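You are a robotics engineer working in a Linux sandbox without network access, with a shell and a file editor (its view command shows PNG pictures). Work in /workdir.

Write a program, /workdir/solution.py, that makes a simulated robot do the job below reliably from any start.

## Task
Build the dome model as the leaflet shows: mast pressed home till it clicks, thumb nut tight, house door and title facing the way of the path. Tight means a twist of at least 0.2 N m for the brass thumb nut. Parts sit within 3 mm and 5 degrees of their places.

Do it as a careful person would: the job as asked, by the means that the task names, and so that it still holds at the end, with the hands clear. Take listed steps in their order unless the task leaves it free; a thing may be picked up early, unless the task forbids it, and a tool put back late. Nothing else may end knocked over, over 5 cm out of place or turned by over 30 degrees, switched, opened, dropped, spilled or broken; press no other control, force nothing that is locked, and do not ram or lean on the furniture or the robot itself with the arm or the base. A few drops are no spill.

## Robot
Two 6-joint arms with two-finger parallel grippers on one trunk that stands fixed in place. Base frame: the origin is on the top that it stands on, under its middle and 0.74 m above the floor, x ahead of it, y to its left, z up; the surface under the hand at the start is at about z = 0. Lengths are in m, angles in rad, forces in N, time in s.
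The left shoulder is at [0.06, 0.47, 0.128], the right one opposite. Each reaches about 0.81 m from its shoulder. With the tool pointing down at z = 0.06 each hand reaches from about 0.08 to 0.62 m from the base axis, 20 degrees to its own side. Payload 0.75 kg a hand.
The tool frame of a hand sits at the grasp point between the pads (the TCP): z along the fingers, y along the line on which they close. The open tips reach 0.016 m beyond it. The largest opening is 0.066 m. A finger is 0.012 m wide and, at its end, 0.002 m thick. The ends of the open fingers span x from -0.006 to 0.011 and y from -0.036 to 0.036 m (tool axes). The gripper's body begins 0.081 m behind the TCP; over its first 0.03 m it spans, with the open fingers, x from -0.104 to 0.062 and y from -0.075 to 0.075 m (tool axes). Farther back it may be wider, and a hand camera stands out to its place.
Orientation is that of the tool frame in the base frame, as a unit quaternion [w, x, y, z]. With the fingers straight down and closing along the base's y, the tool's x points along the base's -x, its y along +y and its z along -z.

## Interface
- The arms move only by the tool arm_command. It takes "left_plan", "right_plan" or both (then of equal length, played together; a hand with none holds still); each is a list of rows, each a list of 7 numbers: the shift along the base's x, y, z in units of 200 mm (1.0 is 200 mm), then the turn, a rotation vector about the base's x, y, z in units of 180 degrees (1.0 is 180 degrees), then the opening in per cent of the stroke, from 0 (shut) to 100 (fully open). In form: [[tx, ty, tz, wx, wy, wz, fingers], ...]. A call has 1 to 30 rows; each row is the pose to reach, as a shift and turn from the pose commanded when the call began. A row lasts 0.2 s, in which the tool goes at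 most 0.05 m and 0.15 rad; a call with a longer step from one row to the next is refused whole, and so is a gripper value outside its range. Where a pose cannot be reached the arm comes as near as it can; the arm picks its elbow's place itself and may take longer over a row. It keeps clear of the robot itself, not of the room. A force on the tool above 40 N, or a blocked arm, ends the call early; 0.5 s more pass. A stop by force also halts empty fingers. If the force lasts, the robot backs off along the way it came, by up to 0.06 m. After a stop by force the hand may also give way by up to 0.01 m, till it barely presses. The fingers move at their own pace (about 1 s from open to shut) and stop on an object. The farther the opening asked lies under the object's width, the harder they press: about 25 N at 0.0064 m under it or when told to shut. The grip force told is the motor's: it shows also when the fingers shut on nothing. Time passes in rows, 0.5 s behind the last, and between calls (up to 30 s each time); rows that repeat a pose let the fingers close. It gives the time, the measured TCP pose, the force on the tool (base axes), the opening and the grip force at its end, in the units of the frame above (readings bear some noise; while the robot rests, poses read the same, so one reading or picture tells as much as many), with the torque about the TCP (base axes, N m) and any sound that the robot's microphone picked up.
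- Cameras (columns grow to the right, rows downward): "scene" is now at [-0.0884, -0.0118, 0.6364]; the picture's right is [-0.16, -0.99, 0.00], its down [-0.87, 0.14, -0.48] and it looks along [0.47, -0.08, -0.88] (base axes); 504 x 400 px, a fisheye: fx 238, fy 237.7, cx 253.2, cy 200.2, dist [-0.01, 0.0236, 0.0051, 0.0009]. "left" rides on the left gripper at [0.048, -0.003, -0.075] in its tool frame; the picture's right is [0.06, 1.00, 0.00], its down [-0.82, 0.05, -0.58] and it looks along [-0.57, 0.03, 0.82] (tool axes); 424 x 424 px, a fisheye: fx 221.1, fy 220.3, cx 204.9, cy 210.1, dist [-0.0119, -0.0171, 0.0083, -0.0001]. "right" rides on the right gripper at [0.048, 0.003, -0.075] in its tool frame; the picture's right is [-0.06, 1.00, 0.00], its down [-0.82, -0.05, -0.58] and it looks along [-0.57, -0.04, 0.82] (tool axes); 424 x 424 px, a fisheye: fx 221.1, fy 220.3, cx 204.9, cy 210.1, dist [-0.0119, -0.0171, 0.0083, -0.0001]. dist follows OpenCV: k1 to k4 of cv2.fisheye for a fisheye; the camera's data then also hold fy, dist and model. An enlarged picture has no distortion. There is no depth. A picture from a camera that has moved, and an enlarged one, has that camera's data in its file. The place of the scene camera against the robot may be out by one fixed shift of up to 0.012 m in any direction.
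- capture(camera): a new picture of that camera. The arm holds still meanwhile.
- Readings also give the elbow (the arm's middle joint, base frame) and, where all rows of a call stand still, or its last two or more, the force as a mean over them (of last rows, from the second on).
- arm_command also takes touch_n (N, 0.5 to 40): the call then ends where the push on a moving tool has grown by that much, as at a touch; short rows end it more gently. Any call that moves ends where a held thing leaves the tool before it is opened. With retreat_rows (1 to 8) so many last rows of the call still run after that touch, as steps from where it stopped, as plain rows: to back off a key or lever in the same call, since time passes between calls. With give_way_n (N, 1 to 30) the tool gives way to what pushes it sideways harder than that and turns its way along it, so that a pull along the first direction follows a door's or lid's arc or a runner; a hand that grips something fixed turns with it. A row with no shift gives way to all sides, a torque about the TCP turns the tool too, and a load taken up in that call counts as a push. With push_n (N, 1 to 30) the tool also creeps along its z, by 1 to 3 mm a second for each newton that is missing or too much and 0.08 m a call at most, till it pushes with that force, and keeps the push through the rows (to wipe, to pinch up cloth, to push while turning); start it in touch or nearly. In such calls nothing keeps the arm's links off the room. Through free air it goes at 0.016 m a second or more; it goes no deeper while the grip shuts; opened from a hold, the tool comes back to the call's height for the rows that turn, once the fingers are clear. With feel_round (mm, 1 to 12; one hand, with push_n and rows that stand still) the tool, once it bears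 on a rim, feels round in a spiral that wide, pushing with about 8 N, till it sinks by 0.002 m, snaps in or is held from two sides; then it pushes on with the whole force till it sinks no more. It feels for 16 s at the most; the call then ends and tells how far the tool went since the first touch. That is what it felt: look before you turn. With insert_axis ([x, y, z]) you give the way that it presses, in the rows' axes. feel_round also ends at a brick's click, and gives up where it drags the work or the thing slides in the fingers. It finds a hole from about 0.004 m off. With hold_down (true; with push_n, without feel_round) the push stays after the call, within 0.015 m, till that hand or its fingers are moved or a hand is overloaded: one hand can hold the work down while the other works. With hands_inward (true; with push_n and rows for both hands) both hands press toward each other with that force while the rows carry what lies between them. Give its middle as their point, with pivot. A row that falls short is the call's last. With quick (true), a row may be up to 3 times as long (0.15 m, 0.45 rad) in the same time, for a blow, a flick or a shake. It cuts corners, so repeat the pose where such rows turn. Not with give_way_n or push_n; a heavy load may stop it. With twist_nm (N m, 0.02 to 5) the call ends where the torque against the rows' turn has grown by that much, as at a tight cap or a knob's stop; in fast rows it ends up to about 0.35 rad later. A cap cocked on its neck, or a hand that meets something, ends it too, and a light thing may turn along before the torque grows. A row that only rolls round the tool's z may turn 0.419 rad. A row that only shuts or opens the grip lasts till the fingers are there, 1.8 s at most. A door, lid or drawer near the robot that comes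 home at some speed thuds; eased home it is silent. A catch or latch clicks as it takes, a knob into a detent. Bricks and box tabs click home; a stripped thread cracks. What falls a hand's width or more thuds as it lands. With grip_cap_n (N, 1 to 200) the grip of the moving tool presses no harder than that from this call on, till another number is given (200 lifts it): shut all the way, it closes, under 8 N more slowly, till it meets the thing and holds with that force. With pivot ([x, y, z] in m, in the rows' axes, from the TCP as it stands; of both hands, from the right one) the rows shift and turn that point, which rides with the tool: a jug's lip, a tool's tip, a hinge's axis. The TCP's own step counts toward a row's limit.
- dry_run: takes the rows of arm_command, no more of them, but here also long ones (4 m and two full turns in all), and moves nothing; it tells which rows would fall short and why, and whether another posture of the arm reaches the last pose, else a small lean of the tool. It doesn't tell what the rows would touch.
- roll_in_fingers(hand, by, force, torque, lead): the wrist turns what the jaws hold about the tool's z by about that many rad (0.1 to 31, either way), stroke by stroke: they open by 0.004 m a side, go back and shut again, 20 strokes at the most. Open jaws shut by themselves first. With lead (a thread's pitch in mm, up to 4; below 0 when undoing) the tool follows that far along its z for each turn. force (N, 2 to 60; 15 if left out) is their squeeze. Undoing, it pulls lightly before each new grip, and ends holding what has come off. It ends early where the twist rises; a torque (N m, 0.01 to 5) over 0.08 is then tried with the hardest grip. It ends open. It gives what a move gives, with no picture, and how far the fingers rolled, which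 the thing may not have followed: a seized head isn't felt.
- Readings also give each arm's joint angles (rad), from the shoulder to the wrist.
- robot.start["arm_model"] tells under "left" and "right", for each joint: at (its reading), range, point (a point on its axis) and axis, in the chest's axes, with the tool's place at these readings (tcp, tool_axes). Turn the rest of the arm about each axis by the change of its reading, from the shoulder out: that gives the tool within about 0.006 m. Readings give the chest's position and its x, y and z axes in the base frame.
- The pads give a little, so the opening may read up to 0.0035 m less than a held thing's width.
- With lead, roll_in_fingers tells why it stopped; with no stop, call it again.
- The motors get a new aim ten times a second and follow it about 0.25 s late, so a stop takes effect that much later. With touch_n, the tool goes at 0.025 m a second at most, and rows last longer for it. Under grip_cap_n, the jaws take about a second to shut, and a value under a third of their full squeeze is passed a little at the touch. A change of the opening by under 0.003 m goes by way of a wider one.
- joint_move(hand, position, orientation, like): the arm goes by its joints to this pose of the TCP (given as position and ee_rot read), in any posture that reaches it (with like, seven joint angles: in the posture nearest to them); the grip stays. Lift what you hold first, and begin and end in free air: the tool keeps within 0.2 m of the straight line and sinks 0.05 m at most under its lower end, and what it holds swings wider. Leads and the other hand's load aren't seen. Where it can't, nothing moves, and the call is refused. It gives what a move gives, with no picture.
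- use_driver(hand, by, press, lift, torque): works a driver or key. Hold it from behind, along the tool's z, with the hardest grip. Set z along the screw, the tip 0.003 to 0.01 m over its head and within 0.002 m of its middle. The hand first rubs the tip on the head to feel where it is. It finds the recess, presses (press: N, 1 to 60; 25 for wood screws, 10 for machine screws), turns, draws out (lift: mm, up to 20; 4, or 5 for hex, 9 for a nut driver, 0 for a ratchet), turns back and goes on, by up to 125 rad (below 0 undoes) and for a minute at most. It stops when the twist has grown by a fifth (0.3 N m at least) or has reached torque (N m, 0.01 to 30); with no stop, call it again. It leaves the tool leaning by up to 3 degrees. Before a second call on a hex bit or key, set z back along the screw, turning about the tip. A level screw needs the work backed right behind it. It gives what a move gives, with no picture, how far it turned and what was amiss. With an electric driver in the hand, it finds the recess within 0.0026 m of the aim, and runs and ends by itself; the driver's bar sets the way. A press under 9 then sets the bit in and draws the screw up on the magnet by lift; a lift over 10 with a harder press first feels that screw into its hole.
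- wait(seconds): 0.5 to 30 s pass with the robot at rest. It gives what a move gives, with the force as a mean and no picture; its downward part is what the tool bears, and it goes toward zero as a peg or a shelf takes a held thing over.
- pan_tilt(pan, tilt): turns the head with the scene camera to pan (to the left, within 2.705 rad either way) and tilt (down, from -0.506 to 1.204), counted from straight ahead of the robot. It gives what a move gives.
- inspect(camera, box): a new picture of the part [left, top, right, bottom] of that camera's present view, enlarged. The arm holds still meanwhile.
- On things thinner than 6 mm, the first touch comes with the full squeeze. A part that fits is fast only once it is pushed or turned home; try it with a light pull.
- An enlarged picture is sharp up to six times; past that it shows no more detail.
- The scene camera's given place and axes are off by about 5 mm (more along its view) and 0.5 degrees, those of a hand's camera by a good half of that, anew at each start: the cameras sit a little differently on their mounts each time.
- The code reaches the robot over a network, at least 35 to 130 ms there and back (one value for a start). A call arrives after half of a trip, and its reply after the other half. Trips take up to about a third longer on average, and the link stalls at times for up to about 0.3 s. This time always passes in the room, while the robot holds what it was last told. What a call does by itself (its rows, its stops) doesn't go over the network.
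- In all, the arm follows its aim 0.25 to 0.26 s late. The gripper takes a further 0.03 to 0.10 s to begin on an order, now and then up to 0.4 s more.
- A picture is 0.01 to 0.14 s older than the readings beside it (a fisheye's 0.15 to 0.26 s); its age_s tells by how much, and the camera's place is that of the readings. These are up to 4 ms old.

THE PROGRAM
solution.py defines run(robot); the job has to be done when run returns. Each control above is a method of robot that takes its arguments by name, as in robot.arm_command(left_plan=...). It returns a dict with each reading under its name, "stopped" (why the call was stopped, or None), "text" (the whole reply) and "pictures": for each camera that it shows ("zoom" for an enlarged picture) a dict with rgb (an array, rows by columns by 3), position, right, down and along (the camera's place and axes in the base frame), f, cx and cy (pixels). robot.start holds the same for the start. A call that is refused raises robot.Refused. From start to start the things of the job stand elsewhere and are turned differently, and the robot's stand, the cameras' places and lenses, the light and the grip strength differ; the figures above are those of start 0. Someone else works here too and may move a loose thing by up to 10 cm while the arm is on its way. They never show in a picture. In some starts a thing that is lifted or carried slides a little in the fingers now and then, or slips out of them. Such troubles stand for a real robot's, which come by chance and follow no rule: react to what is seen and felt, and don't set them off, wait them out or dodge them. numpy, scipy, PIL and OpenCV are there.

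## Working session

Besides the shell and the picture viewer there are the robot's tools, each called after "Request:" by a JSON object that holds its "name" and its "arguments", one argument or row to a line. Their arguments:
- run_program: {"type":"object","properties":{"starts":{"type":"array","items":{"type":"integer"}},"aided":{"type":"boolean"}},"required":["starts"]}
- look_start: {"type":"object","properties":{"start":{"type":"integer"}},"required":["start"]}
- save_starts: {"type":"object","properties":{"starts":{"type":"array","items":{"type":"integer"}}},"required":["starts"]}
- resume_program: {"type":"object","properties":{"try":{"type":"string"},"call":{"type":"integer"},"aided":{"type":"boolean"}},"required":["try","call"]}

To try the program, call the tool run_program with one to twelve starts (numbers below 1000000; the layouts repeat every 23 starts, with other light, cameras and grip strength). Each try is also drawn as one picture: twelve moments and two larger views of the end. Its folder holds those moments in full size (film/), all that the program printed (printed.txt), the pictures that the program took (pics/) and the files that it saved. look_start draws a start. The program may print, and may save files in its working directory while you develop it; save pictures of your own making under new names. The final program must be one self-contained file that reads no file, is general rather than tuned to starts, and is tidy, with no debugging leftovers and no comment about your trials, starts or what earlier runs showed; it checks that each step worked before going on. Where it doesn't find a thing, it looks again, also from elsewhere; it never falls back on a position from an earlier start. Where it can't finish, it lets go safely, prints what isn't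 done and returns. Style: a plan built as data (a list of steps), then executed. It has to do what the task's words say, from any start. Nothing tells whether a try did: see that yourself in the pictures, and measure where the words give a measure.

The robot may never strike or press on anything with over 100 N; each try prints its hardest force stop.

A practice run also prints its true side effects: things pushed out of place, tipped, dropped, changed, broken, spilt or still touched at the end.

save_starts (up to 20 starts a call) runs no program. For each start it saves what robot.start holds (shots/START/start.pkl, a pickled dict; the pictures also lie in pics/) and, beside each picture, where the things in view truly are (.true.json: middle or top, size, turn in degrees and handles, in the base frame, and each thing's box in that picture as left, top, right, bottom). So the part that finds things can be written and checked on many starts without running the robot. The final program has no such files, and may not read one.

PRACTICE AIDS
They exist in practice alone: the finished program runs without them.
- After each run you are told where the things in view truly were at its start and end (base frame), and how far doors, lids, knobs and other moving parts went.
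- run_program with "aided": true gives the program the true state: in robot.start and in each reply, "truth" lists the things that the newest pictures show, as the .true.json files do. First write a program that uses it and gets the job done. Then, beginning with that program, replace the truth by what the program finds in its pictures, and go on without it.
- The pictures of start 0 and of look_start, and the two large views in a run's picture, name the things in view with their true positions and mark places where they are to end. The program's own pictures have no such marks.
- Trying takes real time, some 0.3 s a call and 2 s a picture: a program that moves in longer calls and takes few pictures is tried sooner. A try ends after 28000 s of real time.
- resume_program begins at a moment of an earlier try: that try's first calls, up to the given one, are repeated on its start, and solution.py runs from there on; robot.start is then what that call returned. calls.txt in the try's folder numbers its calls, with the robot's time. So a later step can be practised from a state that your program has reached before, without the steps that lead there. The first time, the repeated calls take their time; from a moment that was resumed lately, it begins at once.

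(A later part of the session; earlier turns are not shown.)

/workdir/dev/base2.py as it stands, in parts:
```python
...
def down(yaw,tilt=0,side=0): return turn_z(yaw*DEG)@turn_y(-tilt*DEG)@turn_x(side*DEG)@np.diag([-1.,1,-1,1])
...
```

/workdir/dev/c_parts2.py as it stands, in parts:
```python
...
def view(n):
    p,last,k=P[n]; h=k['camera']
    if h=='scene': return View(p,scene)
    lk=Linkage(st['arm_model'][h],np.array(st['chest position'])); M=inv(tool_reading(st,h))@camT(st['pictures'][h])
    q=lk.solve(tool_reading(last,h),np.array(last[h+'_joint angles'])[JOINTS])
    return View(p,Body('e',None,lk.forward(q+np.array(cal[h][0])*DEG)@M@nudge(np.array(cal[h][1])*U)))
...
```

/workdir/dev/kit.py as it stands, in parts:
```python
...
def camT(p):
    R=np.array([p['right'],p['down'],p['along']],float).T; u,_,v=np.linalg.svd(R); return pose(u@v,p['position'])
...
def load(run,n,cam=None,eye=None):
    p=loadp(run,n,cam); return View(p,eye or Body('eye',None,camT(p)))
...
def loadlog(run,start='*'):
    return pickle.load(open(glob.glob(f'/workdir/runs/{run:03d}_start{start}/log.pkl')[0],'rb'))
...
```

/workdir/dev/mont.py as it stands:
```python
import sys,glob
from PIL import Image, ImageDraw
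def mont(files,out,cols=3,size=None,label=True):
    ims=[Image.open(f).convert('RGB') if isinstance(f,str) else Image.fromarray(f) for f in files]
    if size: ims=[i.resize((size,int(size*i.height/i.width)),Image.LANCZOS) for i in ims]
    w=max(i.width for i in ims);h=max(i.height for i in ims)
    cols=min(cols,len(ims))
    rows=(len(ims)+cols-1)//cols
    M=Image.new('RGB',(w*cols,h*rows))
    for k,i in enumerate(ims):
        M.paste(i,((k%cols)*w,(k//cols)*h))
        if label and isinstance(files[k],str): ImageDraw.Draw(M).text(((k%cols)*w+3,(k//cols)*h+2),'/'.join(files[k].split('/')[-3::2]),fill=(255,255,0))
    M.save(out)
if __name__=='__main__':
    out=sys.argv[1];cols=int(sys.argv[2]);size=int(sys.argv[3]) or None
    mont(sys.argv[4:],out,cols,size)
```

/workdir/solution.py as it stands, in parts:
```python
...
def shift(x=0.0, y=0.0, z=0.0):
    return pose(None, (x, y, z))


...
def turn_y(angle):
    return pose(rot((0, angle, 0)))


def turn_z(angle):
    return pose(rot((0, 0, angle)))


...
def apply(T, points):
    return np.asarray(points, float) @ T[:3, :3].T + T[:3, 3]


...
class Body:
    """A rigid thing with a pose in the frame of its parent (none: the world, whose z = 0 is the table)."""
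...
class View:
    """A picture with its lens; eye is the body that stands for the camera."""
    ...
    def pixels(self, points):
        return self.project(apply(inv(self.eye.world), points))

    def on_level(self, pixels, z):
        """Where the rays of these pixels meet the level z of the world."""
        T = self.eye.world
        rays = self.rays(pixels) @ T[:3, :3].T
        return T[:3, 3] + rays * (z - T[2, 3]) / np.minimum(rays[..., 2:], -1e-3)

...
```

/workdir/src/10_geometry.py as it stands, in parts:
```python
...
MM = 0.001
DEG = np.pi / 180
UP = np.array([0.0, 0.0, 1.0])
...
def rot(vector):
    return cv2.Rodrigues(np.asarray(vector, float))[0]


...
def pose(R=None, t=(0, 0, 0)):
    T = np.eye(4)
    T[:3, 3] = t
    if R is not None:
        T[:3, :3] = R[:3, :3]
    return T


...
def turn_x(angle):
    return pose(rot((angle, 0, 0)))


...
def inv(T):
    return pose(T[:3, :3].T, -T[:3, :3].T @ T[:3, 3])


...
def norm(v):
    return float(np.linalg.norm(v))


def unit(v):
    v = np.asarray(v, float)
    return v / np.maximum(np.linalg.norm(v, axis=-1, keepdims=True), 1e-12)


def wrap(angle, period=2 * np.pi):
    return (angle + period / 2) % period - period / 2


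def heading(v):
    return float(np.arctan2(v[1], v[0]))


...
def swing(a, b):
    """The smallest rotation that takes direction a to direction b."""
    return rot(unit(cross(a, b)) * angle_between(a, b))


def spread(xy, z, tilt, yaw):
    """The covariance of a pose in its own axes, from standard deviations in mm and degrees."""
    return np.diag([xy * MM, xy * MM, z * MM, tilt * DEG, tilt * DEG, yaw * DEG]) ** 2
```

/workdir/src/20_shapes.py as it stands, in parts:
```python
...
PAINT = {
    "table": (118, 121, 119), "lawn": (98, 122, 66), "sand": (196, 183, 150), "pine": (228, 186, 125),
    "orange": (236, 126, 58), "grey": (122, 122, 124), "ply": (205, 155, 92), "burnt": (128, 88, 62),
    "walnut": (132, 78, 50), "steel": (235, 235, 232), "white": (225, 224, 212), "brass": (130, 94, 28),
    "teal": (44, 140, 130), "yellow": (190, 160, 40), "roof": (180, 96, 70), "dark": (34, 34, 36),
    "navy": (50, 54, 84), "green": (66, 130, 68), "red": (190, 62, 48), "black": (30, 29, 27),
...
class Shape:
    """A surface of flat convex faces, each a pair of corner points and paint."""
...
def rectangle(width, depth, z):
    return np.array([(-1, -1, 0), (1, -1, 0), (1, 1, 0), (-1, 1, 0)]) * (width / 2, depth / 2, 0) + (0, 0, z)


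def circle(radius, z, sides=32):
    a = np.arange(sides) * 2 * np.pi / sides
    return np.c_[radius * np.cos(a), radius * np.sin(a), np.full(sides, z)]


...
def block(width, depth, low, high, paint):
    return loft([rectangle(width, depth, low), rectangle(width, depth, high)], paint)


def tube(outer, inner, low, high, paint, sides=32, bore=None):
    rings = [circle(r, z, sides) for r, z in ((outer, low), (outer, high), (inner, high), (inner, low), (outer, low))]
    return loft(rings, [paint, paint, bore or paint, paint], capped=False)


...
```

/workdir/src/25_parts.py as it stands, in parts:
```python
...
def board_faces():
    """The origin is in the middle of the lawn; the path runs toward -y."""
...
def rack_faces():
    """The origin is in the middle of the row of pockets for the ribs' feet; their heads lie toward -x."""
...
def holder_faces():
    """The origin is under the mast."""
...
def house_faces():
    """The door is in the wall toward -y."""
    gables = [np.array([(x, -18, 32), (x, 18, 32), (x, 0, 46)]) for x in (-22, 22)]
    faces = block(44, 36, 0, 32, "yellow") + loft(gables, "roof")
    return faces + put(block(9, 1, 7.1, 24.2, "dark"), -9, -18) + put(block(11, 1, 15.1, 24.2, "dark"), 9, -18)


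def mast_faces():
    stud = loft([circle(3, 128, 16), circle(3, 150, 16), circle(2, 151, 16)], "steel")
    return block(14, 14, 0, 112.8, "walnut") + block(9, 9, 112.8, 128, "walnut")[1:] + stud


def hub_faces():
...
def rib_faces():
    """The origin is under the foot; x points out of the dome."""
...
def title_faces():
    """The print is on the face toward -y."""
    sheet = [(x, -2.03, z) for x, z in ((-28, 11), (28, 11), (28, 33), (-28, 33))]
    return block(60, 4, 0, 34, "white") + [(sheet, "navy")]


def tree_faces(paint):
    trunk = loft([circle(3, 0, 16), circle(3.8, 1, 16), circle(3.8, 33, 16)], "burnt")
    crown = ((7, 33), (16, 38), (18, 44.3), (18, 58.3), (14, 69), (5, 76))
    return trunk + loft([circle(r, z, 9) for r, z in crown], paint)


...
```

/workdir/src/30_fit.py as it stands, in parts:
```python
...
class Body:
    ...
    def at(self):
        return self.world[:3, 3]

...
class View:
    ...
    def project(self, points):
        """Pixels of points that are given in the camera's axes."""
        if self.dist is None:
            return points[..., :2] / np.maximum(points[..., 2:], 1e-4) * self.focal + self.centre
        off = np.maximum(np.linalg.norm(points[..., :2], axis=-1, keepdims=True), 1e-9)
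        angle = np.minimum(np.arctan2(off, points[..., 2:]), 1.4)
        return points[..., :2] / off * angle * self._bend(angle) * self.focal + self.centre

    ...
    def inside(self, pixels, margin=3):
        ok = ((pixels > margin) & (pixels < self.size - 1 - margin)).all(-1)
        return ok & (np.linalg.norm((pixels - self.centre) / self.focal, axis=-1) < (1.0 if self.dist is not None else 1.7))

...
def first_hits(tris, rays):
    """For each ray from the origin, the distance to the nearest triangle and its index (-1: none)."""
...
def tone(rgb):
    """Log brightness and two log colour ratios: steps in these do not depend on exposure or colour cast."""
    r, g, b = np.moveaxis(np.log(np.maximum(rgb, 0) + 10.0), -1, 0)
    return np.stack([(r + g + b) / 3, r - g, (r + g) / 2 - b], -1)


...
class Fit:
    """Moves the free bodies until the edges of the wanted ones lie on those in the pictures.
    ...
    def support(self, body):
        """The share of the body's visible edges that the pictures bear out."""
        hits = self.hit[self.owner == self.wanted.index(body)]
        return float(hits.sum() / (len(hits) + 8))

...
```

View /workdir/v/a.png

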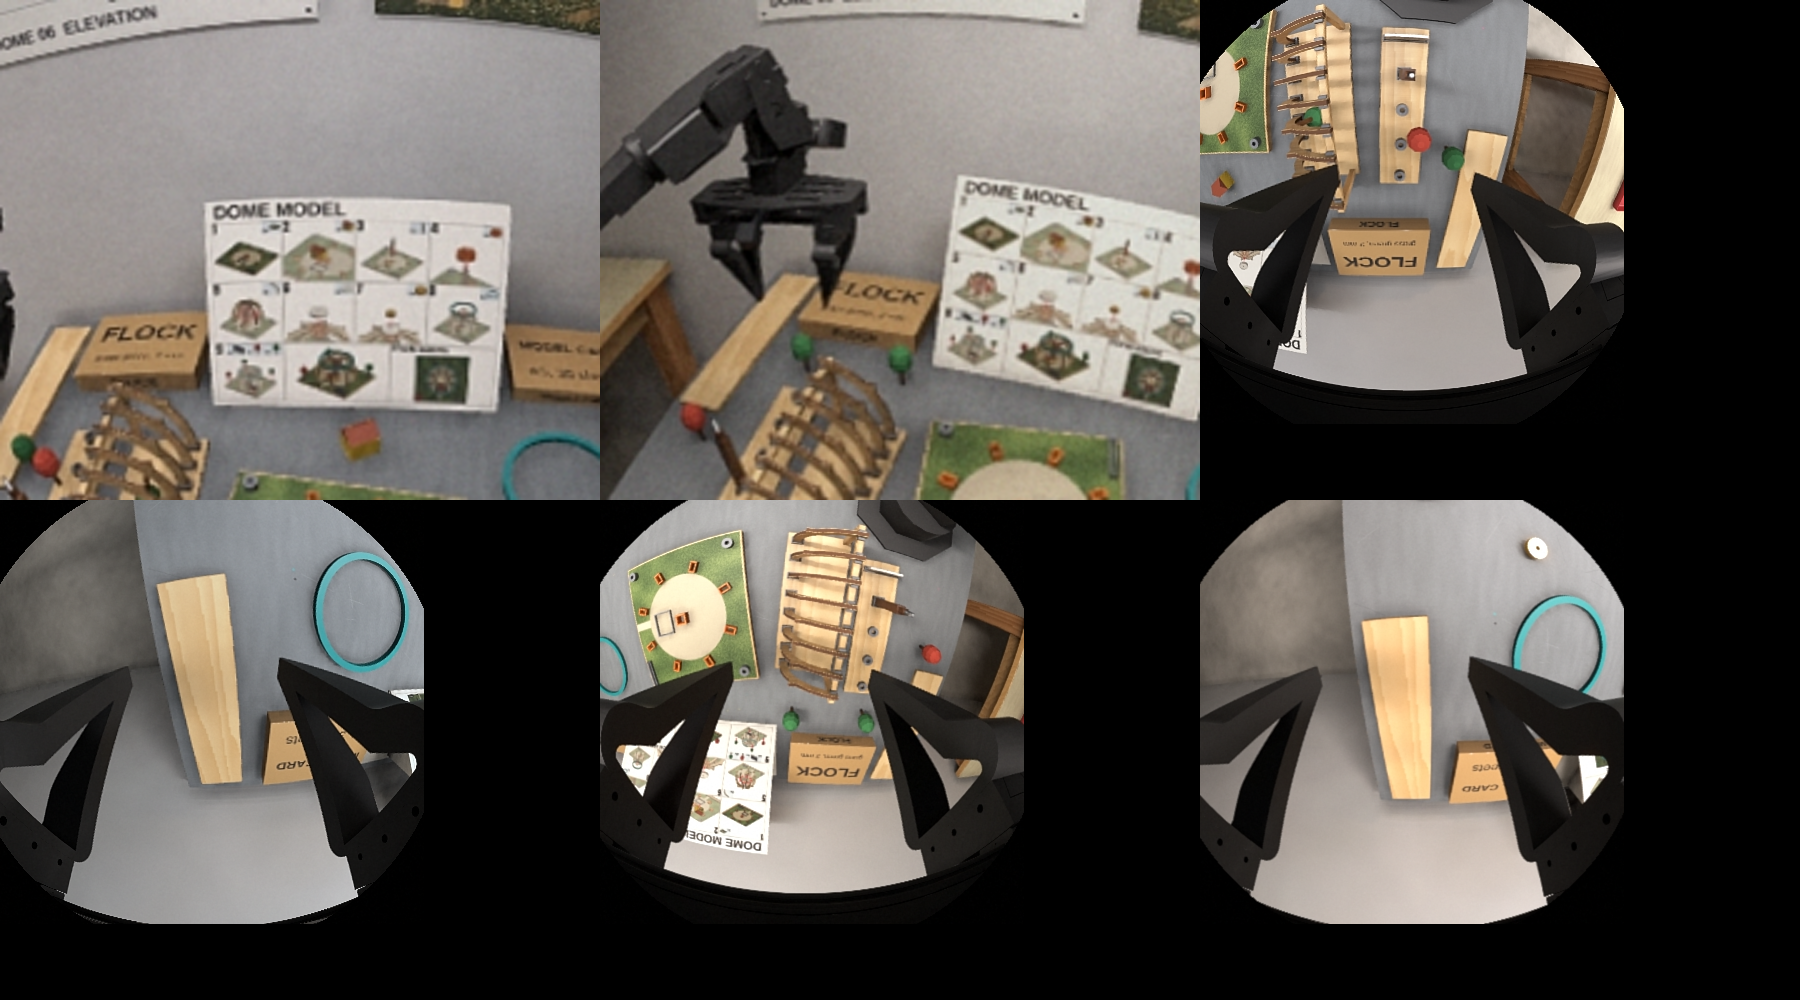

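```bash
cd /workdir; python - <<'E'
import sys; sys.path.insert(0,'dev')
from kit import *
from scipy.optimize import least_squares
st=pickle.load(open('shots/8/start.pkl','rb')); p=st['pictures']['scene']; v=View(p,Body('e',None,camT(p)))
px=(np.array([(211,405),(497,411),(511,204),(205,202)])+.5)/2.5-.5+(110,0)
def C(x):
    T=shift(x[0],x[1],0.002)@turn_z(x[2])@turn_y(x[3]); w,h=x[4:]
    return apply(T,[(0,w/2,0),(0,-w/2,0),(0,-w/2,h),(0,w/2,h)])
r=least_squares(lambda x:(v.pixels(C(x))-px).ravel(),[.55,0,0,.4,.4,.3]); print(r.x*[1e3,1e3,57.3,57.3,1e3,1e3],r.fun, C(r.x)*1000)
f=lambda a:(np.array(a)+.5)/2.5-.5+(110,0)
print(v.on_level(f([(76,390),(200,388)]),0)*1000)
for z in (.02,.03,.04): print(z,v.on_level(f([(76,374),(200,368),(98,316),(208,313)]),z)*1000)
print(st['arm_model']['left'])
E
cat runs/011_start0/solution.py | tail -45
```

```text
[525.79  41.29   1.12  31.92 431.77 306.76] [ 0.15  0.04  0.18 -0.03 -0.2   0.32 -0.16 -0.33] [[ 521.59  257.14    2.  ]
 [ 530.   -174.55    2.  ]
 [ 692.17 -171.39  262.37]
 [ 683.76  260.3   262.37]]
[[559.2  508.13   0.  ]
 [560.32 284.71   0.  ]]
0.02 [[577.24 507.56  20.  ]
 [585.25 286.49  20.  ]
 [732.89 524.18  20.  ]
 [727.57 306.19  20.  ]]
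0.03 [[566.7  499.49  30.  ]
 [574.58 281.96  30.  ]
 [719.85 515.84  30.  ]
 [714.62 301.35  30.  ]]
0.04 [[556.16 491.42  40.  ]
 [563.92 277.43  40.  ]
 [706.82 507.5   40.  ]
 [701.68 296.5   40.  ]]
{'at': [0.19583, -0.31922, 0.0, 1.68546, -0.0014, 1.79472, 0.19513], 'range': [[-3.05433, 3.05433], [-1.81514, 1.22173], [0.0, 0.0], [0.03491, 3.10669], [-3.05433, 3.05433], [-1.8326, 2.19911], [-3.05433, 3.05433]], 'point': [[0.06, 0.47, -0.048], [0.06, 0.47, 0.0], [0.06, 0.47, 0.0], [0.0231, 0.4773, 0.3036], [0.2152, 0.4392, 0.3442], [0.3112, 0.4201, 0.3645], [0.3093, 0.4207, 0.2598]], 'axis': [[0.0, 0.0, -1.0], [0.1946, 0.9809, 0.0], [0.0, 0.0, 0.0], [0.1946, 0.9809, 0.0], [-0.9604, 0.1906, -0.2031], [0.1943, 0.9809, 0.0014], [0.0188, -0.0052, 0.9998]], 'slides': [False, False, False, False, False, False, False], 'tcp': [0.3076, 0.4212, 0.1648], 'tool_axes': [[-0.9998, -0.0004, 0.018], [-0.0003, 1.0, 0.0052], [-0.018, 0.0052, -0.9998]]}
    def line(s,T,step=0.01,hold=1,**k):
        g=gap_between(s.T,T); n=int(np.ceil(max(norm(g[:3])/step,norm(g[3:])/0.08,1))); q=s.q; path=[]
        for i in range(n): q=s.link.solve(moved_by(s.T,g*(i+1)/n),q); path.append(q)
        return s.follow(path,hold,**k)
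    def grip(s,gap,hold=5,**k):
        s.opening=float(np.clip(gap/0.066*100,0,100)); return s.send([s.q_cmd]*hold,**k)
class XRig:
    def __init__(s,robot):
        s.robot=robot; s.log=[]; s.n=0; s.r=robot.start; s.arms={}
        s.arms={h:XArm(s,h) for h in ('left','right')}
        s.lens={c:View(p,Body('e',None,camT(p))) for c,p in robot.start['pictures'].items()}
    def call(s,name,**k):
        r=getattr(s.robot,name)(**k); s.n+=1
        if 'left_position' in r:
            s.r=r
            for a in s.arms.values(): a.read(r)
        s.log.append((s.n,name,dict(k),dict(r),{a:b for a,b in s.r.items() if a!='pictures'}))
        return r
    def snap(s,c): return s.call('capture',camera=c)['pictures'][c]
    def box(s,c,u,v,half):
        H,W=s.lens[c].rgb.shape[:2]; u=np.clip(u,half,W-half); v=np.clip(v,half,H-half)
        return s.call('inspect',camera=c,box=[int(u-half),int(v-half),int(u+half),int(v+half)])['pictures']['zoom']
    def zoom(s,c,P,half):
        T=s.lens[c].eye.T if c=='scene' else s.arms[c].T@s.arms[c].mount
        return s.box(c,*s.lens[c].project(apply(inv(T),P)),half)
    def save(s): pickle.dump(s.log,open('log.pkl','wb')); pickle.dump(s.robot.start,open('start.pkl','wb'))
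def run(robot):
    g=XRig(robot); L,R=g.arms['left'],g.arms['right']; rng=np.random.default_rng(1)
    c=np.array([t for t in robot.start['truth'] if t['name']=='site board'][0]['centre'])*(1,1,0)
    park={'left':shift(0.3,0.45,0.25)@down(0),'right':shift(0.3,-0.45,0.25)@down(0)}
    for A,B in ((R,L),(L,R)):
        B.go(park[B.side]); sh=A.link.points[1]; n=0; h0=heading(c-sh)/DEG; yaw=h0
        while n<26:
            y=h0+wrap(yaw-h0+rng.uniform(-70,70),340); tilt=rng.choice([0,0,rng.uniform(-20,35),rng.uniform(-8,8)]); side=rng.choice([0,0,0,rng.uniform(-15,15)])
            T=shift(*(c+[rng.uniform(-.1,.1),rng.uniform(-.14,.08),rng.uniform(.1,.19)]))@down(y,tilt,side)
            C=T@A.mount; hit=C[:3,3]-C[:3,2]*C[2,3]/C[2,2]
            if norm(hit-c)>0.16 or A.ik(T) is None or (T[1,3]>0.03 and T[2,3]<0.17): continue
            if A is L and n==0: A.go(shift(0,0,0.1)@T) 
            yaw=y; A.go(T,hold=3); g.snap(A.side); n+=1
        A.line(shift(0,0,0.06)@A.T,step=0.03)
    L.go(shift(0.3,0.36,0.25)@down(-90,20)); 
    L.go(shift(0.27,0.13,0.23)@down(-90,50),hold=3)
    for yaw,gap in ((90,66),(45,66),(0,66),(0,6),(-45,6),(-85,6)):
        R.opening=gap/66*100; R.go(shift(0.27,-0.09,0.24)@down(yaw),hold=4); g.snap('left'); g.zoom('left',[0.27,-0.09,0.28],75); g.zoom('scene',[0.27,-0.09,0.3],70); print(g.n)
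    g.save()
```

```bash
cd /workdir; cat > src/27_kinds.py <<'E'


X, Y = np.eye(3)[:2]


def across(count, z, width, arc=180.0):
    """Pinches through the axis of a round part."""
    return [((0, 0, z), rot(UP * k * arc / count * DEG) @ X, width) for k in range(count)]


class Kind:
    """What is known of one kind of thing, in its own axes and in mm.

    keys: the paints to search for. ups: the directions that may point up when it lies at rest. turns: how often
    it looks the same in one turn about z; flips: whether it does so upside down. pinches: the point, the closing
    direction and the width of each way to hold it. marks: the points that must meet their places as it goes in;
    entry: how far above its seat that begins.
    """

    def __init__(self, faces, keys, ups=(UP,), turns=1, flips=False, pinches=(), marks=(), entry=0):
        self.shape, self.keys, self.turns = Shape(faces), keys, turns
        low, high = self.shape.points.min(0), self.shape.points.max(0)
        self.middle = (low + high) / 2
        self.radius = np.linalg.norm(self.shape.points - self.middle, axis=1).max()
        self.rests = [self._resting(up) for up in ups]
        sides = [np.eye(4)] + [shift(z=high[2]) @ turn_x(np.pi)] * flips
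        self.likes = [turn_z(2 * np.pi * k / turns) @ side for k in range(turns) for side in sides]
        self.pinches = [(np.array(point) * MM, unit(axis), width * MM) for point, axis, width in pinches]
        self.marks, self.entry = np.array(marks) * MM, entry * MM

    def _resting(self, up):
        """The pose in which it lies on the level z = 0 with its middle over the origin."""
        T = turn_x(np.pi) if up[2] == -1 else pose(swing(up, UP))
        return shift(*-apply(T, self.middle)[:2], -apply(T, self.shape.points)[:, 2].min()) @ T


def leaflet_faces():
    return [(apply(turn_y(32 * DEG), corners), paint) for corners, paint in block(1, 426, 0, 302, "white")]


def cross_marks(reach, z=0):
    return [(reach, 0, z), (0, reach, z), (-reach, 0, z), (0, -reach, z)]


BOARD = Kind(board_faces(), ["lawn", "sand"])
RACK = Kind(rack_faces(), ["pine"])
HOLDER = Kind(holder_faces(), ["pine"])
LEAFLET = Kind(leaflet_faces(), ["white"])
HOUSE = Kind(house_faces(), ["roof", "yellow"], (UP, X, -X, Y, -Y),
             pinches=[((0, 0, 22), X, 44), ((0, 0, 22), Y, 36)], marks=rectangle(44, 36, 0), entry=6)
MAST = Kind(mast_faces(), ["walnut"], (UP, X), 4,
            pinches=[p for z in (100, 70, 40) for p in across(2, z, 14)], marks=cross_marks(7), entry=16)
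HUB = Kind(hub_faces(), ["orange"], (UP, -UP), 4, pinches=across(4, 8, 56), marks=cross_marks(7), entry=15)
RIB = Kind(rib_faces(), ["ply"], (Y, -Y),
           pinches=[((x, 0, z), Y, 6) for x, z in ((-20, 88), (-42, 103), (-62, 114), (-8, 60), (-1, 35))]
           + [((-2, 0, 39), (1, 0, 0.16), 14), ((-46, 0, 107), (0.63, 0, 0.78), 14)],
           marks=[(0, 0, 0), (-82, 0, 118)], entry=13.5)
DISC = Kind(tube(26, 3.45, 0, 8, "white", bore="dark"), ["white"], turns=12, flips=True,
            pinches=across(1, 4, 52), marks=[(0, 0, 0)], entry=19.5)
NUT = Kind(tube(14.8, 3.5, 0, 10.3, "brass", 24, "dark"), ["brass"], turns=12, flips=True,
           pinches=across(1, 5, 29.6), marks=[(0, 0, 0)], entry=2)
RING = Kind(tube(90, 80, 0, 10, "teal", 64), ["teal"], turns=16, flips=True,
            pinches=[((85, 0, 5), X, 10)], marks=cross_marks(85), entry=10)
TITLE = Kind(title_faces(), ["white", "navy"], (Y, -Y, UP),
             pinches=[((x, 0, 24), Y, 4) for x in (0, -20, 20)] + [((x, 0, 17), UP, 34) for x in (0, -18, 18)],
             marks=[(-30, 0, 0), (30, 0, 0)], entry=8)
RED_TREE, GREEN_TREE = (Kind(tree_faces(paint), [paint], (UP, X, -UP), 9,
                             pinches=across(1, 51, 35) + across(1, 22, 7.6), marks=[(0, 0, 0)], entry=13)
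                        for paint in ("red", "green"))
E
cat > src/35_find.py <<'E'


# ---------------------------------------------------------------- searching pictures by colour

TABLE_GRID = np.stack(np.meshgrid(np.arange(-0.06, 0.74, 0.0025), np.arange(-0.66, 0.66, 0.0025), indexing="ij"), -1)


def on_table(z):
    return np.dstack([TABLE_GRID, np.full(TABLE_GRID.shape[:2], z)])


def white_balance(view):
    """The factors that give the table, the commonest thing in view, its known colour."""
    pixels = view.pixels(on_table(0.0)[30:230:3, 30:-30:3])
    colours = view.colours(pixels)[view.inside(pixels)]
    tones = tone(colours)
    centre = np.median(tones, axis=0)
    for width in (0.3, 0.15, 0.1):
        near = np.linalg.norm((tones - centre) * (0.3, 1, 1), axis=1) < width
        centre = np.median(tones[near], axis=0)
    return np.array(PAINT["table"]) / np.median(colours[near], axis=0)


def likeness(tones, paint):
    """How well these tones agree with a paint, lit or in shade: 0 to 1."""
    own = tone(np.array(paint, float))
    off = tones - own
    off[..., 0] -= np.clip(off[..., 0], -0.3, 0.15)
    hue = unit(own[1:])
    off[..., 1:] -= 0.6 * (off[..., 1:] @ hue)[..., None] * hue * min(1.0, norm(own[1:]) / 0.4)
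    return np.exp(-0.5 * ((off / (0.16, *[0.06 + 0.06 * norm(own[1:])] * 2)) ** 2).sum(-1))


def likely_spots(view, kind, balance, count):
    """Places where a blob of the kind's colours and size shows, best first."""
    points = on_table(apply(kind.rests[0], kind.middle)[2] * 0.7)
    pixels = view.pixels(points)
    tones = tone(view.colours(pixels) * balance)
    like = np.max([likeness(tones, PAINT[key]) for key in kind.keys], axis=0) * view.inside(pixels)
    size = max(1, int(kind.radius / 0.025))
    like = cv2.blur(like.astype(np.float32), (size, size))[::size, ::size]
    width = kind.radius / 0.0025 / size
    heat = cv2.GaussianBlur(like, (0, 0), 0.6 * width) - 0.8 * cv2.GaussianBlur(like, (0, 0), 1.2 * width)
    peaks = (heat == cv2.dilate(heat, np.ones((2 * int(0.6 * width) + 1,) * 2))) & (heat > 0.004)
    return points[::size, ::size][peaks][np.argsort(-heat[peaks])[:count]]


def guesses(view, kind, spot, level, balance, shapes=None, cells=40, slide=10):
    """Poses at rest on the level near the spot, each with how well its colours match the picture; best first.

    shapes lists what the thing is made up of, as pairs of a shape and its pose on the thing.
    """
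    shapes = shapes or [(kind.shape, np.eye(4))]
    tris = np.concatenate([apply(T, shape.tris) for shape, T in shapes])
    paints, painted = np.unique(np.concatenate([shape.paints for shape, _ in shapes]), axis=0, return_inverse=True)
    to_eye, pixel = inv(view.eye.world), view.pixels(spot)
    pitch = 2.4 * kind.radius / norm(apply(to_eye, spot)) * view.focal[0] / cells
    steps = (np.arange(cells + 2 * slide) - (cells + 2 * slide - 1) / 2) * pitch
    grid = pixel + np.stack(np.meshgrid(steps, steps), -1)
    rays = view.rays(grid[slide:-slide, slide:-slide]).reshape(-1, 2 + 1)
    tones = tone(view.colours(grid) * balance)
    likes = [(likeness(tones, paint) * view.inside(grid, 0)).astype(np.float32) for paint in paints]
    keyed = np.max([likeness(tones, PAINT[key]) for key in kind.keys], axis=0).astype(np.float32)
    found = []
    for rest in kind.rests:
        height = level + apply(rest, kind.middle)[2]
        period = 360 / (kind.turns if abs(rest[2, 2]) > 0.99 else 1)
        for yaw in np.arange(0, period - 1, 12) * DEG:
            T = shift(*view.on_level(pixel, height)[:2], level) @ turn_z(yaw) @ rest
            index = first_hits(apply(to_eye @ T, tris), rays)[1].reshape(cells, cells)
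            shown = np.where(index < 0, -1, painted.ravel()[index])
            body = (index >= 0).astype(np.float32)
            halo = cv2.dilate(body, np.ones((7, 7))) - cv2.dilate(body, np.ones((3, 3)))
            score = -0.7 * cv2.matchTemplate(keyed, halo / (halo.sum() + 1), cv2.TM_CCORR)
            for i, like in enumerate(likes):
                score += cv2.matchTemplate(like, (shown == i).astype(np.float32) / (body.sum() + 1), cv2.TM_CCORR)
            _, best, _, place = cv2.minMaxLoc(score)
            T[:2, 3] += (view.on_level(pixel + (np.array(place) - slide) * pitch, height) - view.on_level(pixel, height))[:2]
            found.append((best, T))
    return sorted(found, key=lambda pair: -pair[0])
E
cat >> dev/kit.py <<'E'
def truth(s):
    seen={}
    for f in glob.glob(f'/workdir/shots/{s}/pics/*.true.json'):
        d=json.load(open(f))
        for t in (d if isinstance(d,list) else d.get('things',d)): seen[(t['name'],tuple(t['centre']))]=t
    return list(seen.values())
def shot(s): return pickle.load(open(f'/workdir/shots/{s}/start.pkl','rb'))
E
cat > dev/t4.py <<'E'
from kit import *
K={'site board':BOARD,'model house':HOUSE,'crown hub':HUB,'clamp disc':DISC,'red model tree':RED_TREE,'green model tree':GREEN_TREE,'nut':NUT,'ring':RING,'leaf':LEAFLET}
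for s in map(int,sys.argv[1:]):
    p=shot(s)['pictures']['scene']; v=View(p,Body('e',None,camT(p))); bal=white_balance(v); T=truth(s); out=f'{s} {bal} '
    t0=time.time()
    for name,k in K.items():
        tr=[np.array(t['centre']) for t in T if t['name']==name]; res=[]
        for sp in likely_spots(v,k,bal,4):
            sc,P=guesses(v,k,sp,0,bal)[0]; c=apply(P,k.middle)
            ok=any(norm((c-x)[:2])<0.035 for x in tr)
            res.append(('*' if ok else '')+f'{sc*100:.0f}')
        out+=f' | {name.split()[0] if "tree" in name else name.split()[-1]} '+' '.join(res)
    print(out,f'{time.time()-t0:.1f}s')
E
cd dev; python t4.py $(seq 0 22)
```

```text
0 [1.14 1.13 1.14]  | board *50 12 5 -1 | house *38 26 10 8 | hub *66 15 12 10 | disc *75 60 51 60 | red 50 15 15 10 | green 54 *57 8 7 | nut 29 11 17 16 | ring 14 22 | leaf 34 47 53 42 4.1s
1 [1.08 1.15 1.18]  | board *57 6 19 13 | house *33 28 7 9 | hub *45 12 10 9 | disc *87 56 59 40 | red 49 15 12 14 | green 53 42 7 5 | nut 31 20 19 17 | ring 22 17 | leaf 56 51 54 3.9s
2 [1.02 1.05 1.08]  | board *52 12 10 | house *60 31 8 7 | hub *61 10 10 8 | disc *87 62 53 55 | red *48 20 15 13 | green 54 *55 8 10 | nut 27 19 20 15 | ring 21 20 | leaf 40 49 43 3.9s
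3 [1.09 1.05 1.04]  | board *56 6 9 3 | house *38 22 7 4 | hub *37 9 8 8 | disc 61 52 52 44 | red 48 17 13 14 | green 25 23 7 11 | nut 20 15 16 15 | ring 24 20 | leaf 35 45 36 3.8s
4 [0.96 0.98 0.98]  | board *57 5 12 | house *46 19 7 8 | hub *47 9 11 8 | disc 62 53 52 49 | red 49 19 13 13 | green 48 50 7 8 | nut 16 17 19 19 | ring 22 21 | leaf 42 25 3.4s
5 [0.85 0.84 0.81]  | board *51 6 12 | house *63 17 8 6 | hub *51 9 8 10 | disc 59 63 52 *68 | red 48 21 16 11 | green *50 11 7 6 | nut 21 18 17 17 | ring 26 | leaf 40 49 35 3.6s
6 [0.95 1.   1.05]  | board *55 11 9 -0 | house *45 19 11 5 | hub *53 10 8 10 | disc 61 53 52 33 | red 49 17 11 | green 47 *47 8 10 | nut 23 20 21 20 | ring 23 24 | leaf 45 28 27 3.9s
7 [1.07 1.05 1.  ]  | board *53 7 13 7 | house *47 23 9 12 | hub *34 12 10 9 | disc *80 55 56 48 | red 54 19 13 13 | green 47 *52 6 9 | nut 49 14 15 13 | ring 16 | leaf 39 47 3.8s
8 [1.02 1.04 1.  ]  | board *57 2 10 8 | house *45 20 11 8 | hub *59 10 13 9 | disc *71 63 39 49 | red 56 16 13 10 | green *24 8 5 7 | nut 33 19 13 14 | ring 17 24 | leaf 55 52 17 21 4.0s
9 [1.1  1.1  1.12]  | board *56 10 10 2 | house *55 25 10 9 | hub *54 9 9 8 | disc *87 62 63 53 | red 47 21 13 13 | green 47 *45 4 8 | nut 18 14 15 12 | ring 7 | leaf 28 51 43 34 4.0s
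10 [1.3  1.25 1.23]  | board *56 7 10 5 | house *53 26 8 4 | hub *57 14 10 8 | disc *89 60 58 52 | red 58 21 10 14 | green *50 43 5 4 | nut 17 15 17 17 | ring 26 24 | leaf 52 51 58 37 4.7s
11 [1.08 1.01 0.98]  | board *58 10 8 | house *40 26 8 9 | hub *48 8 9 8 | disc *88 55 51 41 | red 55 18 13 14 | green 43 47 9 9 | nut 20 21 18 19 | ring 27 | leaf 35 53 28 4.5s
12 [1.04 1.05 1.05]  | board *59 1 9 8 | house *46 11 5 3 | hub *59 9 9 8 | disc *76 60 51 49 | red 45 19 13 13 | green *46 *37 7 8 | nut 29 18 17 18 | ring 23 24 | leaf 46 24 35 4.6s
13 [0.9  0.94 0.99]  | board *54 3 11 1 | house *42 21 9 10 | hub *54 10 9 10 | disc 83 61 43 52 | red 45 18 11 12 | green *54 *57 9 7 | nut 36 25 19 19 | ring 16 30 | leaf 47 26 17 23 4.0s
14 [1.04 1.07 1.12]  | board *56 7 12 7 | house *41 24 13 3 | hub *57 11 9 9 | disc *79 39 62 51 | red 37 15 11 13 | green 43 43 6 10 | nut 32 18 16 17 | ring 21 | leaf 44 44 38 3.6s
15 [1.07 1.09 1.16]  | board *56 7 12 6 | house 23 8 8 9 | hub *35 11 8 8 | disc *87 60 63 60 | red 49 12 14 12 | green 33 *18 4 5 | nut 19 19 18 15 | ring 15 19 | leaf 30 51 39 3.6s
16 [0.94 1.01 1.  ]  | board *55 7 8 | house *44 19 9 4 | hub 7 7 7 9 | disc *90 63 68 50 | red 46 22 13 13 | green *56 10 2 2 | nut 29 17 18 17 | ring 21 | leaf 25 47 3.4s
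17 [0.94 0.93 0.9 ]  | board *52 5 13 7 | house *37 21 7 6 | hub *56 10 8 10 | disc 59 53 53 52 | red 46 15 14 12 | green *39 12 9 8 | nut 20 18 14 14 | ring 21 15 | leaf 36 46 41 34 3.8s
18 [1.09 1.13 1.15]  | board *54 5 10 -0 | house *38 24 7 9 | hub *47 10 10 9 | disc 59 57 61 54 | red 55 16 14 14 | green 34 26 7 2 | nut 22 18 16 19 | ring 21 | leaf 39 49 19 4.4s
19 [1.03 1.06 1.08]  | board *54 10 7 1 | house *54 29 9 9 | hub *52 9 10 8 | disc *89 64 39 49 | red 44 21 11 13 | green 50 41 5 9 | nut 26 21 19 20 | ring 17 | leaf 48 35 43 3.7s
20 [1.1  1.14 1.15]  | board *55 12 9 | house *55 19 8 11 | hub *38 11 9 8 | disc *86 50 53 53 | red 50 23 13 13 | green *57 *32 9 2 | nut 31 18 18 18 | ring 14 | leaf 51 34 30 3.8s
21 [1.14 1.16 1.19]  | board *47 7 11 -0 | house *62 27 8 8 | hub *30 10 11 9 | disc 61 50 45 41 | red 58 20 13 15 | green 55 *54 7 6 | nut 12 10 9 9 | ring 22 24 | leaf 48 50 32 50 4.3s
22 [1.18 1.2  1.19]  | board *54 13 8 | house *70 24 8 9 | hub *44 11 10 10 | disc 49 58 56 62 | red *54 22 13 15 | green *50 *49 7 3 | nut 14 13 12 11 | ring 21 18 | leaf 45 52 50 47 3.5s
```

```bash
cd /workdir/dev; cat > t5.py <<'E'
from kit import *
def calib(s):
    p=shot(s)['pictures']['scene']; eye=Body('e',None,camT(p)); v=View(p,eye); bal=white_balance(v)
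    g=guesses(v,BOARD,likely_spots(v,BOARD,bal,1)[0],0,bal)
    b=Body('b',BOARD.shape,g[0][1]); f=Fit([v],[b],{b:spread(15,15,1,6)},reaches=(10,5,3))
    dz=b.at[2]-0.018; eye.T[2,3]-=dz; b.T[2,3]-=dz
    return v,bal,b,f.support(b),dz
crops=[]
for s in range(23):
    v,bal,b,su,dz=calib(s); t=[t for t in truth(s) if t['name']=='site board'][0]
    out=f'{s} su {su:.2f} dz {dz*1000:.0f} off {(b.at-t["centre"])[:2]*1000} yaw {wrap(heading(b.T[:,0])/DEG-t["yaw"],360):.1f}'
    sp=max(likely_spots(v,RING,bal,2),key=lambda p:-abs(p[1]+.28)); g=guesses(v,RING,sp,0,bal); r=Body('r',RING.shape,g[0][1]); f=Fit([v],[r],{r:spread(8,5,1,1)},reaches=(6,3))
    c=v.colours(v.pixels(apply(r.T,circle(85,10)*MM)))*bal
    print(out,'ring',f'{g[0][0]:.2f} {f.support(r):.2f}',np.median(c,0).round(),np.median(tone(c),0))
print(tone(np.array(PAINT['teal'],float)))
E
python t5.py
```

```text
0 su 0.90 dz 7 off [2.28 2.93] yaw -0.1 ring 0.22 0.88 [ 49. 107. 104.] [ 4.53 -0.66 -0.32]
1 su 0.91 dz -5 off [  6.26 -10.56] yaw -0.2 ring 0.20 0.93 [48. 99. 98.] [ 4.48 -0.62 -0.3 ]
2 su 0.92 dz 1 off [-0.75  1.79] yaw 1.3 ring 0.18 0.93 [ 53. 110. 108.] [ 4.57 -0.65 -0.31]
3 su 0.91 dz -2 off [-1.8  10.74] yaw -0.1 ring 0.21 0.85 [ 56. 120. 118.] [ 4.63 -0.66 -0.31]
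4 su 0.92 dz -5 off [5.54 1.51] yaw 0.4 ring 0.19 0.86 [ 56. 117. 115.] [ 4.62 -0.64 -0.31]
5 su 0.92 dz -3 off [3.2  4.96] yaw -0.3 ring 0.20 0.87 [ 54. 113. 111.] [ 4.59 -0.65 -0.31]
6 su 0.92 dz -4 off [ 3.21 -1.6 ] yaw -0.4 ring 0.24 0.84 [ 56. 118. 116.] [ 4.63 -0.68 -0.32]
7 su 0.91 dz -5 off [  6.6  -10.47] yaw -0.2 ring 0.14 0.88 [ 52. 103. 101.] [ 4.52 -0.61 -0.29]
8 su 0.91 dz 1 off [ 1.28 -3.89] yaw -0.4 ring 0.17 0.87 [ 57. 118. 117.] [ 4.64 -0.66 -0.32]
9 su 0.91 dz -3 off [9.51 3.23] yaw 0.4 ring 0.07 0.38 [54. 54. 52.] [ 4.16 -0.01  0.02]
10 su 0.92 dz -0 off [ 8.22 -0.07] yaw 1.0 ring 0.26 0.84 [ 54. 115. 112.] [ 4.59 -0.66 -0.31]
11 su 0.94 dz -1 off [6.99 4.75] yaw 0.4 ring 0.26 0.87 [ 45. 102. 100.] [ 4.47 -0.7  -0.34]
12 su 0.92 dz 3 off [ 5.07 -1.57] yaw 0.4 ring 0.22 0.92 [ 49. 104. 103.] [ 4.52 -0.67 -0.32]
13 su 0.91 dz 11 off [  3.64 -16.03] yaw 0.2 ring 0.26 0.81 [ 50. 106. 105.] [ 4.53 -0.68 -0.32]
14 su 0.91 dz -2 off [4.8  8.72] yaw -0.1 ring 0.21 0.86 [ 50. 107. 105.] [ 4.53 -0.66 -0.31]
15 su 0.90 dz -0 off [6.34 3.88] yaw 0.5 ring 0.19 0.76 [ 55. 111. 109.] [ 4.58 -0.6  -0.28]
16 su 0.89 dz -2 off [12.96 -2.59] yaw 0.4 ring 0.21 0.86 [ 52. 109. 107.] [ 4.55 -0.64 -0.3 ]
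17 su 0.92 dz -3 off [-1.91 -3.78] yaw -0.4 ring 0.15 0.88 [ 53. 108. 106.] [ 4.55 -0.6  -0.29]
18 su 0.86 dz -1 off [24.75  8.48] yaw 179.8 ring 0.21 0.87 [ 49. 102. 101.] [ 4.49 -0.65 -0.31]
19 su 0.90 dz -1 off [-1.04  3.08] yaw 0.6 ring 0.17 0.90 [ 50. 103. 101.] [ 4.51 -0.63 -0.3 ]
20 su 0.91 dz 6 off [-3.61  1.79] yaw 0.1 ring 0.16 0.84 [ 48. 101.  99.] [ 4.48 -0.63 -0.3 ]
21 su 0.91 dz 2 off [ 5.17 -0.69] yaw 0.0 ring 0.23 0.84 [ 55. 113. 112.] [ 4.6  -0.67 -0.32]
22 su 0.91 dz -0 off [ 1.87 -0.33] yaw -0.6 ring 0.18 0.86 [ 56. 114. 112.] [ 4.6  -0.63 -0.3 ]
[ 4.65 -1.02 -0.44]
```

```bash
cd /workdir; df -h . | tail -1; du -sh runs/011_start0/pics; ls runs/010_start0/pics | head -8; head -12 runs/010_start0/calls.txt; cd dev; python - <<'E'
from kit import *
L=loadlog(11,0)
for n,name,k,r,last in L[-9:]:
    if r.get('pictures'):
        p=list(r['pictures'].values())[0]; print(n,k,p['rgb'].shape,p['along'],p['f'],p['cx'],p['cy'],np.median(p['rgb'],(0,1)))
r=[x for x in L if x[1]=='arm_command'][-1][3]; print({k:v for k,v in r.items() if k!='text'}.keys()); print(r['text'][:600])
S=pickle.load(open('/workdir/runs/011_start0/start.pkl','rb')); vs=View(S['pictures']['scene'],Body('e'))
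for run in (10,):
  L=loadlog(run,0); last={}
  for n,name,k,r,_ in L:
    if name=='capture': last[k['camera']]=(n,r['pictures'][k['camera']])
    if name=='inspect' and k['camera'] in last and n-last[k['camera']][0]<3:
        a=View(last[k['camera']][1],Body('e')); z=View(r['pictures']['zoom'],Body('e'))
        g=np.stack(np.meshgrid(np.arange(20,400,10.),np.arange(20,380,10.)),-1); print(n,k['camera'],np.median(z.colours(g)/a.colours(a.project(z.rays(g))),(0,1)),end=';')
E
```

```text
/dev/vda        252G  1.7G   80G   3% /
21M	runs/011_start0/pics
000_left.json
000_left.png
000_right.json
000_right.png
000_scene.json
000_scene.png
007_right.json
007_right.png
1 1.8 s arm_command
2 3.8 s arm_command
3 7.0 s arm_command
4 8.8 s arm_command
5 9.9 s wait
6 10.0 s capture
7 10.1 s inspect
8 12.3 s arm_command
9 13.5 s wait
10 13.5 s capture
11 13.6 s inspect
12 15.8 s arm_command
129 {'camera': 'scene', 'box': [192, 52, 332, 192]} (504, 504, 3) [ 0.47 -0.08 -0.88] 703.3 218.6 528.1 [101. 107.  93.]
131 {'camera': 'left'} (424, 424, 3) [ 0.05 -0.99 -0.1 ] 221.1 204.9 210.1 [37. 34. 30.]
132 {'camera': 'left', 'box': [123, 186, 273, 336]} (424, 424, 3) [ 0.05 -0.99 -0.1 ] 523.3 233.4 62.1 [61. 59. 53.]
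133 {'camera': 'scene', 'box': [192, 52, 332, 192]} (504, 504, 3) [ 0.47 -0.08 -0.88] 703.3 218.6 528.1 [ 99. 105.  90.]
135 {'camera': 'left'} (424, 424, 3) [ 0.06 -0.99 -0.1 ] 221.1 204.9 210.1 [34. 31. 27.]
136 {'camera': 'left', 'box': [123, 187, 273, 337]} (424, 424, 3) [ 0.06 -0.99 -0.1 ] 522.6 233.4 59.1 [67.  64.  57.5]
137 {'camera': 'scene', 'box': [192, 52, 332, 192]} (504, 504, 3) [ 0.47 -0.08 -0.88] 703.3 218.6 528.1 [100. 105.  92.]
dict_keys(['stopped', 'time', 'left_position', 'left_ee_rot', 'left_wrist_force', 'left_mean force', 'left_moment', 'left_finger_gap', 'left_grip_force', 'left_joint angles', 'left_elbow', 'right_position', 'right_ee_rot', 'right_wrist_force', 'right_mean force', 'right_moment', 'right_finger_gap', 'right_grip_force', 'right_joint angles', 'right_elbow', "right joints allow a turn about the tool's z of", 'chest position', 'chest axes', 'head pan, tilt', 'truth', 'pictures'])
time: 188.6
left_position: [0.2649, 0.1325, 0.2237]
left_ee_rot: [0.302, 0.639, 0.647, -0.286]
left_wrist_force: [0.1, 0.7, 1.3]
left_mean force: [0.11, 0.3, 1.14]
left_moment: [0.06, -0.07, -0.09]
left_finger_gap: 0.066
left_grip_force: 0.1
left_joint angles: [0.752, -0.248, 0.0, 2.086, 0.827, 0.812, -1.244]
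left_elbow: [0.048, 0.4809, 0.433]
right_position: [0.2713, -0.0916, 0.2423]
right_ee_rot: [0.007, 0.68, 0.733, -0.003]
right_wrist_force: [1.0, 0.4, -1.2]
right_mean force: [0.54, -0.36, -1.65]
right_moment: [-0.01, -0.01, 0.07]
right_finger_gap: 0.0055
right_grip_force: 0.1
right_joint 
7 right [0.75 0.74 0.73];11 right [0.77 0.76 0.75];15 right [0.62 0.62 0.6 ];19 right [0.78 0.78 0.77];
```

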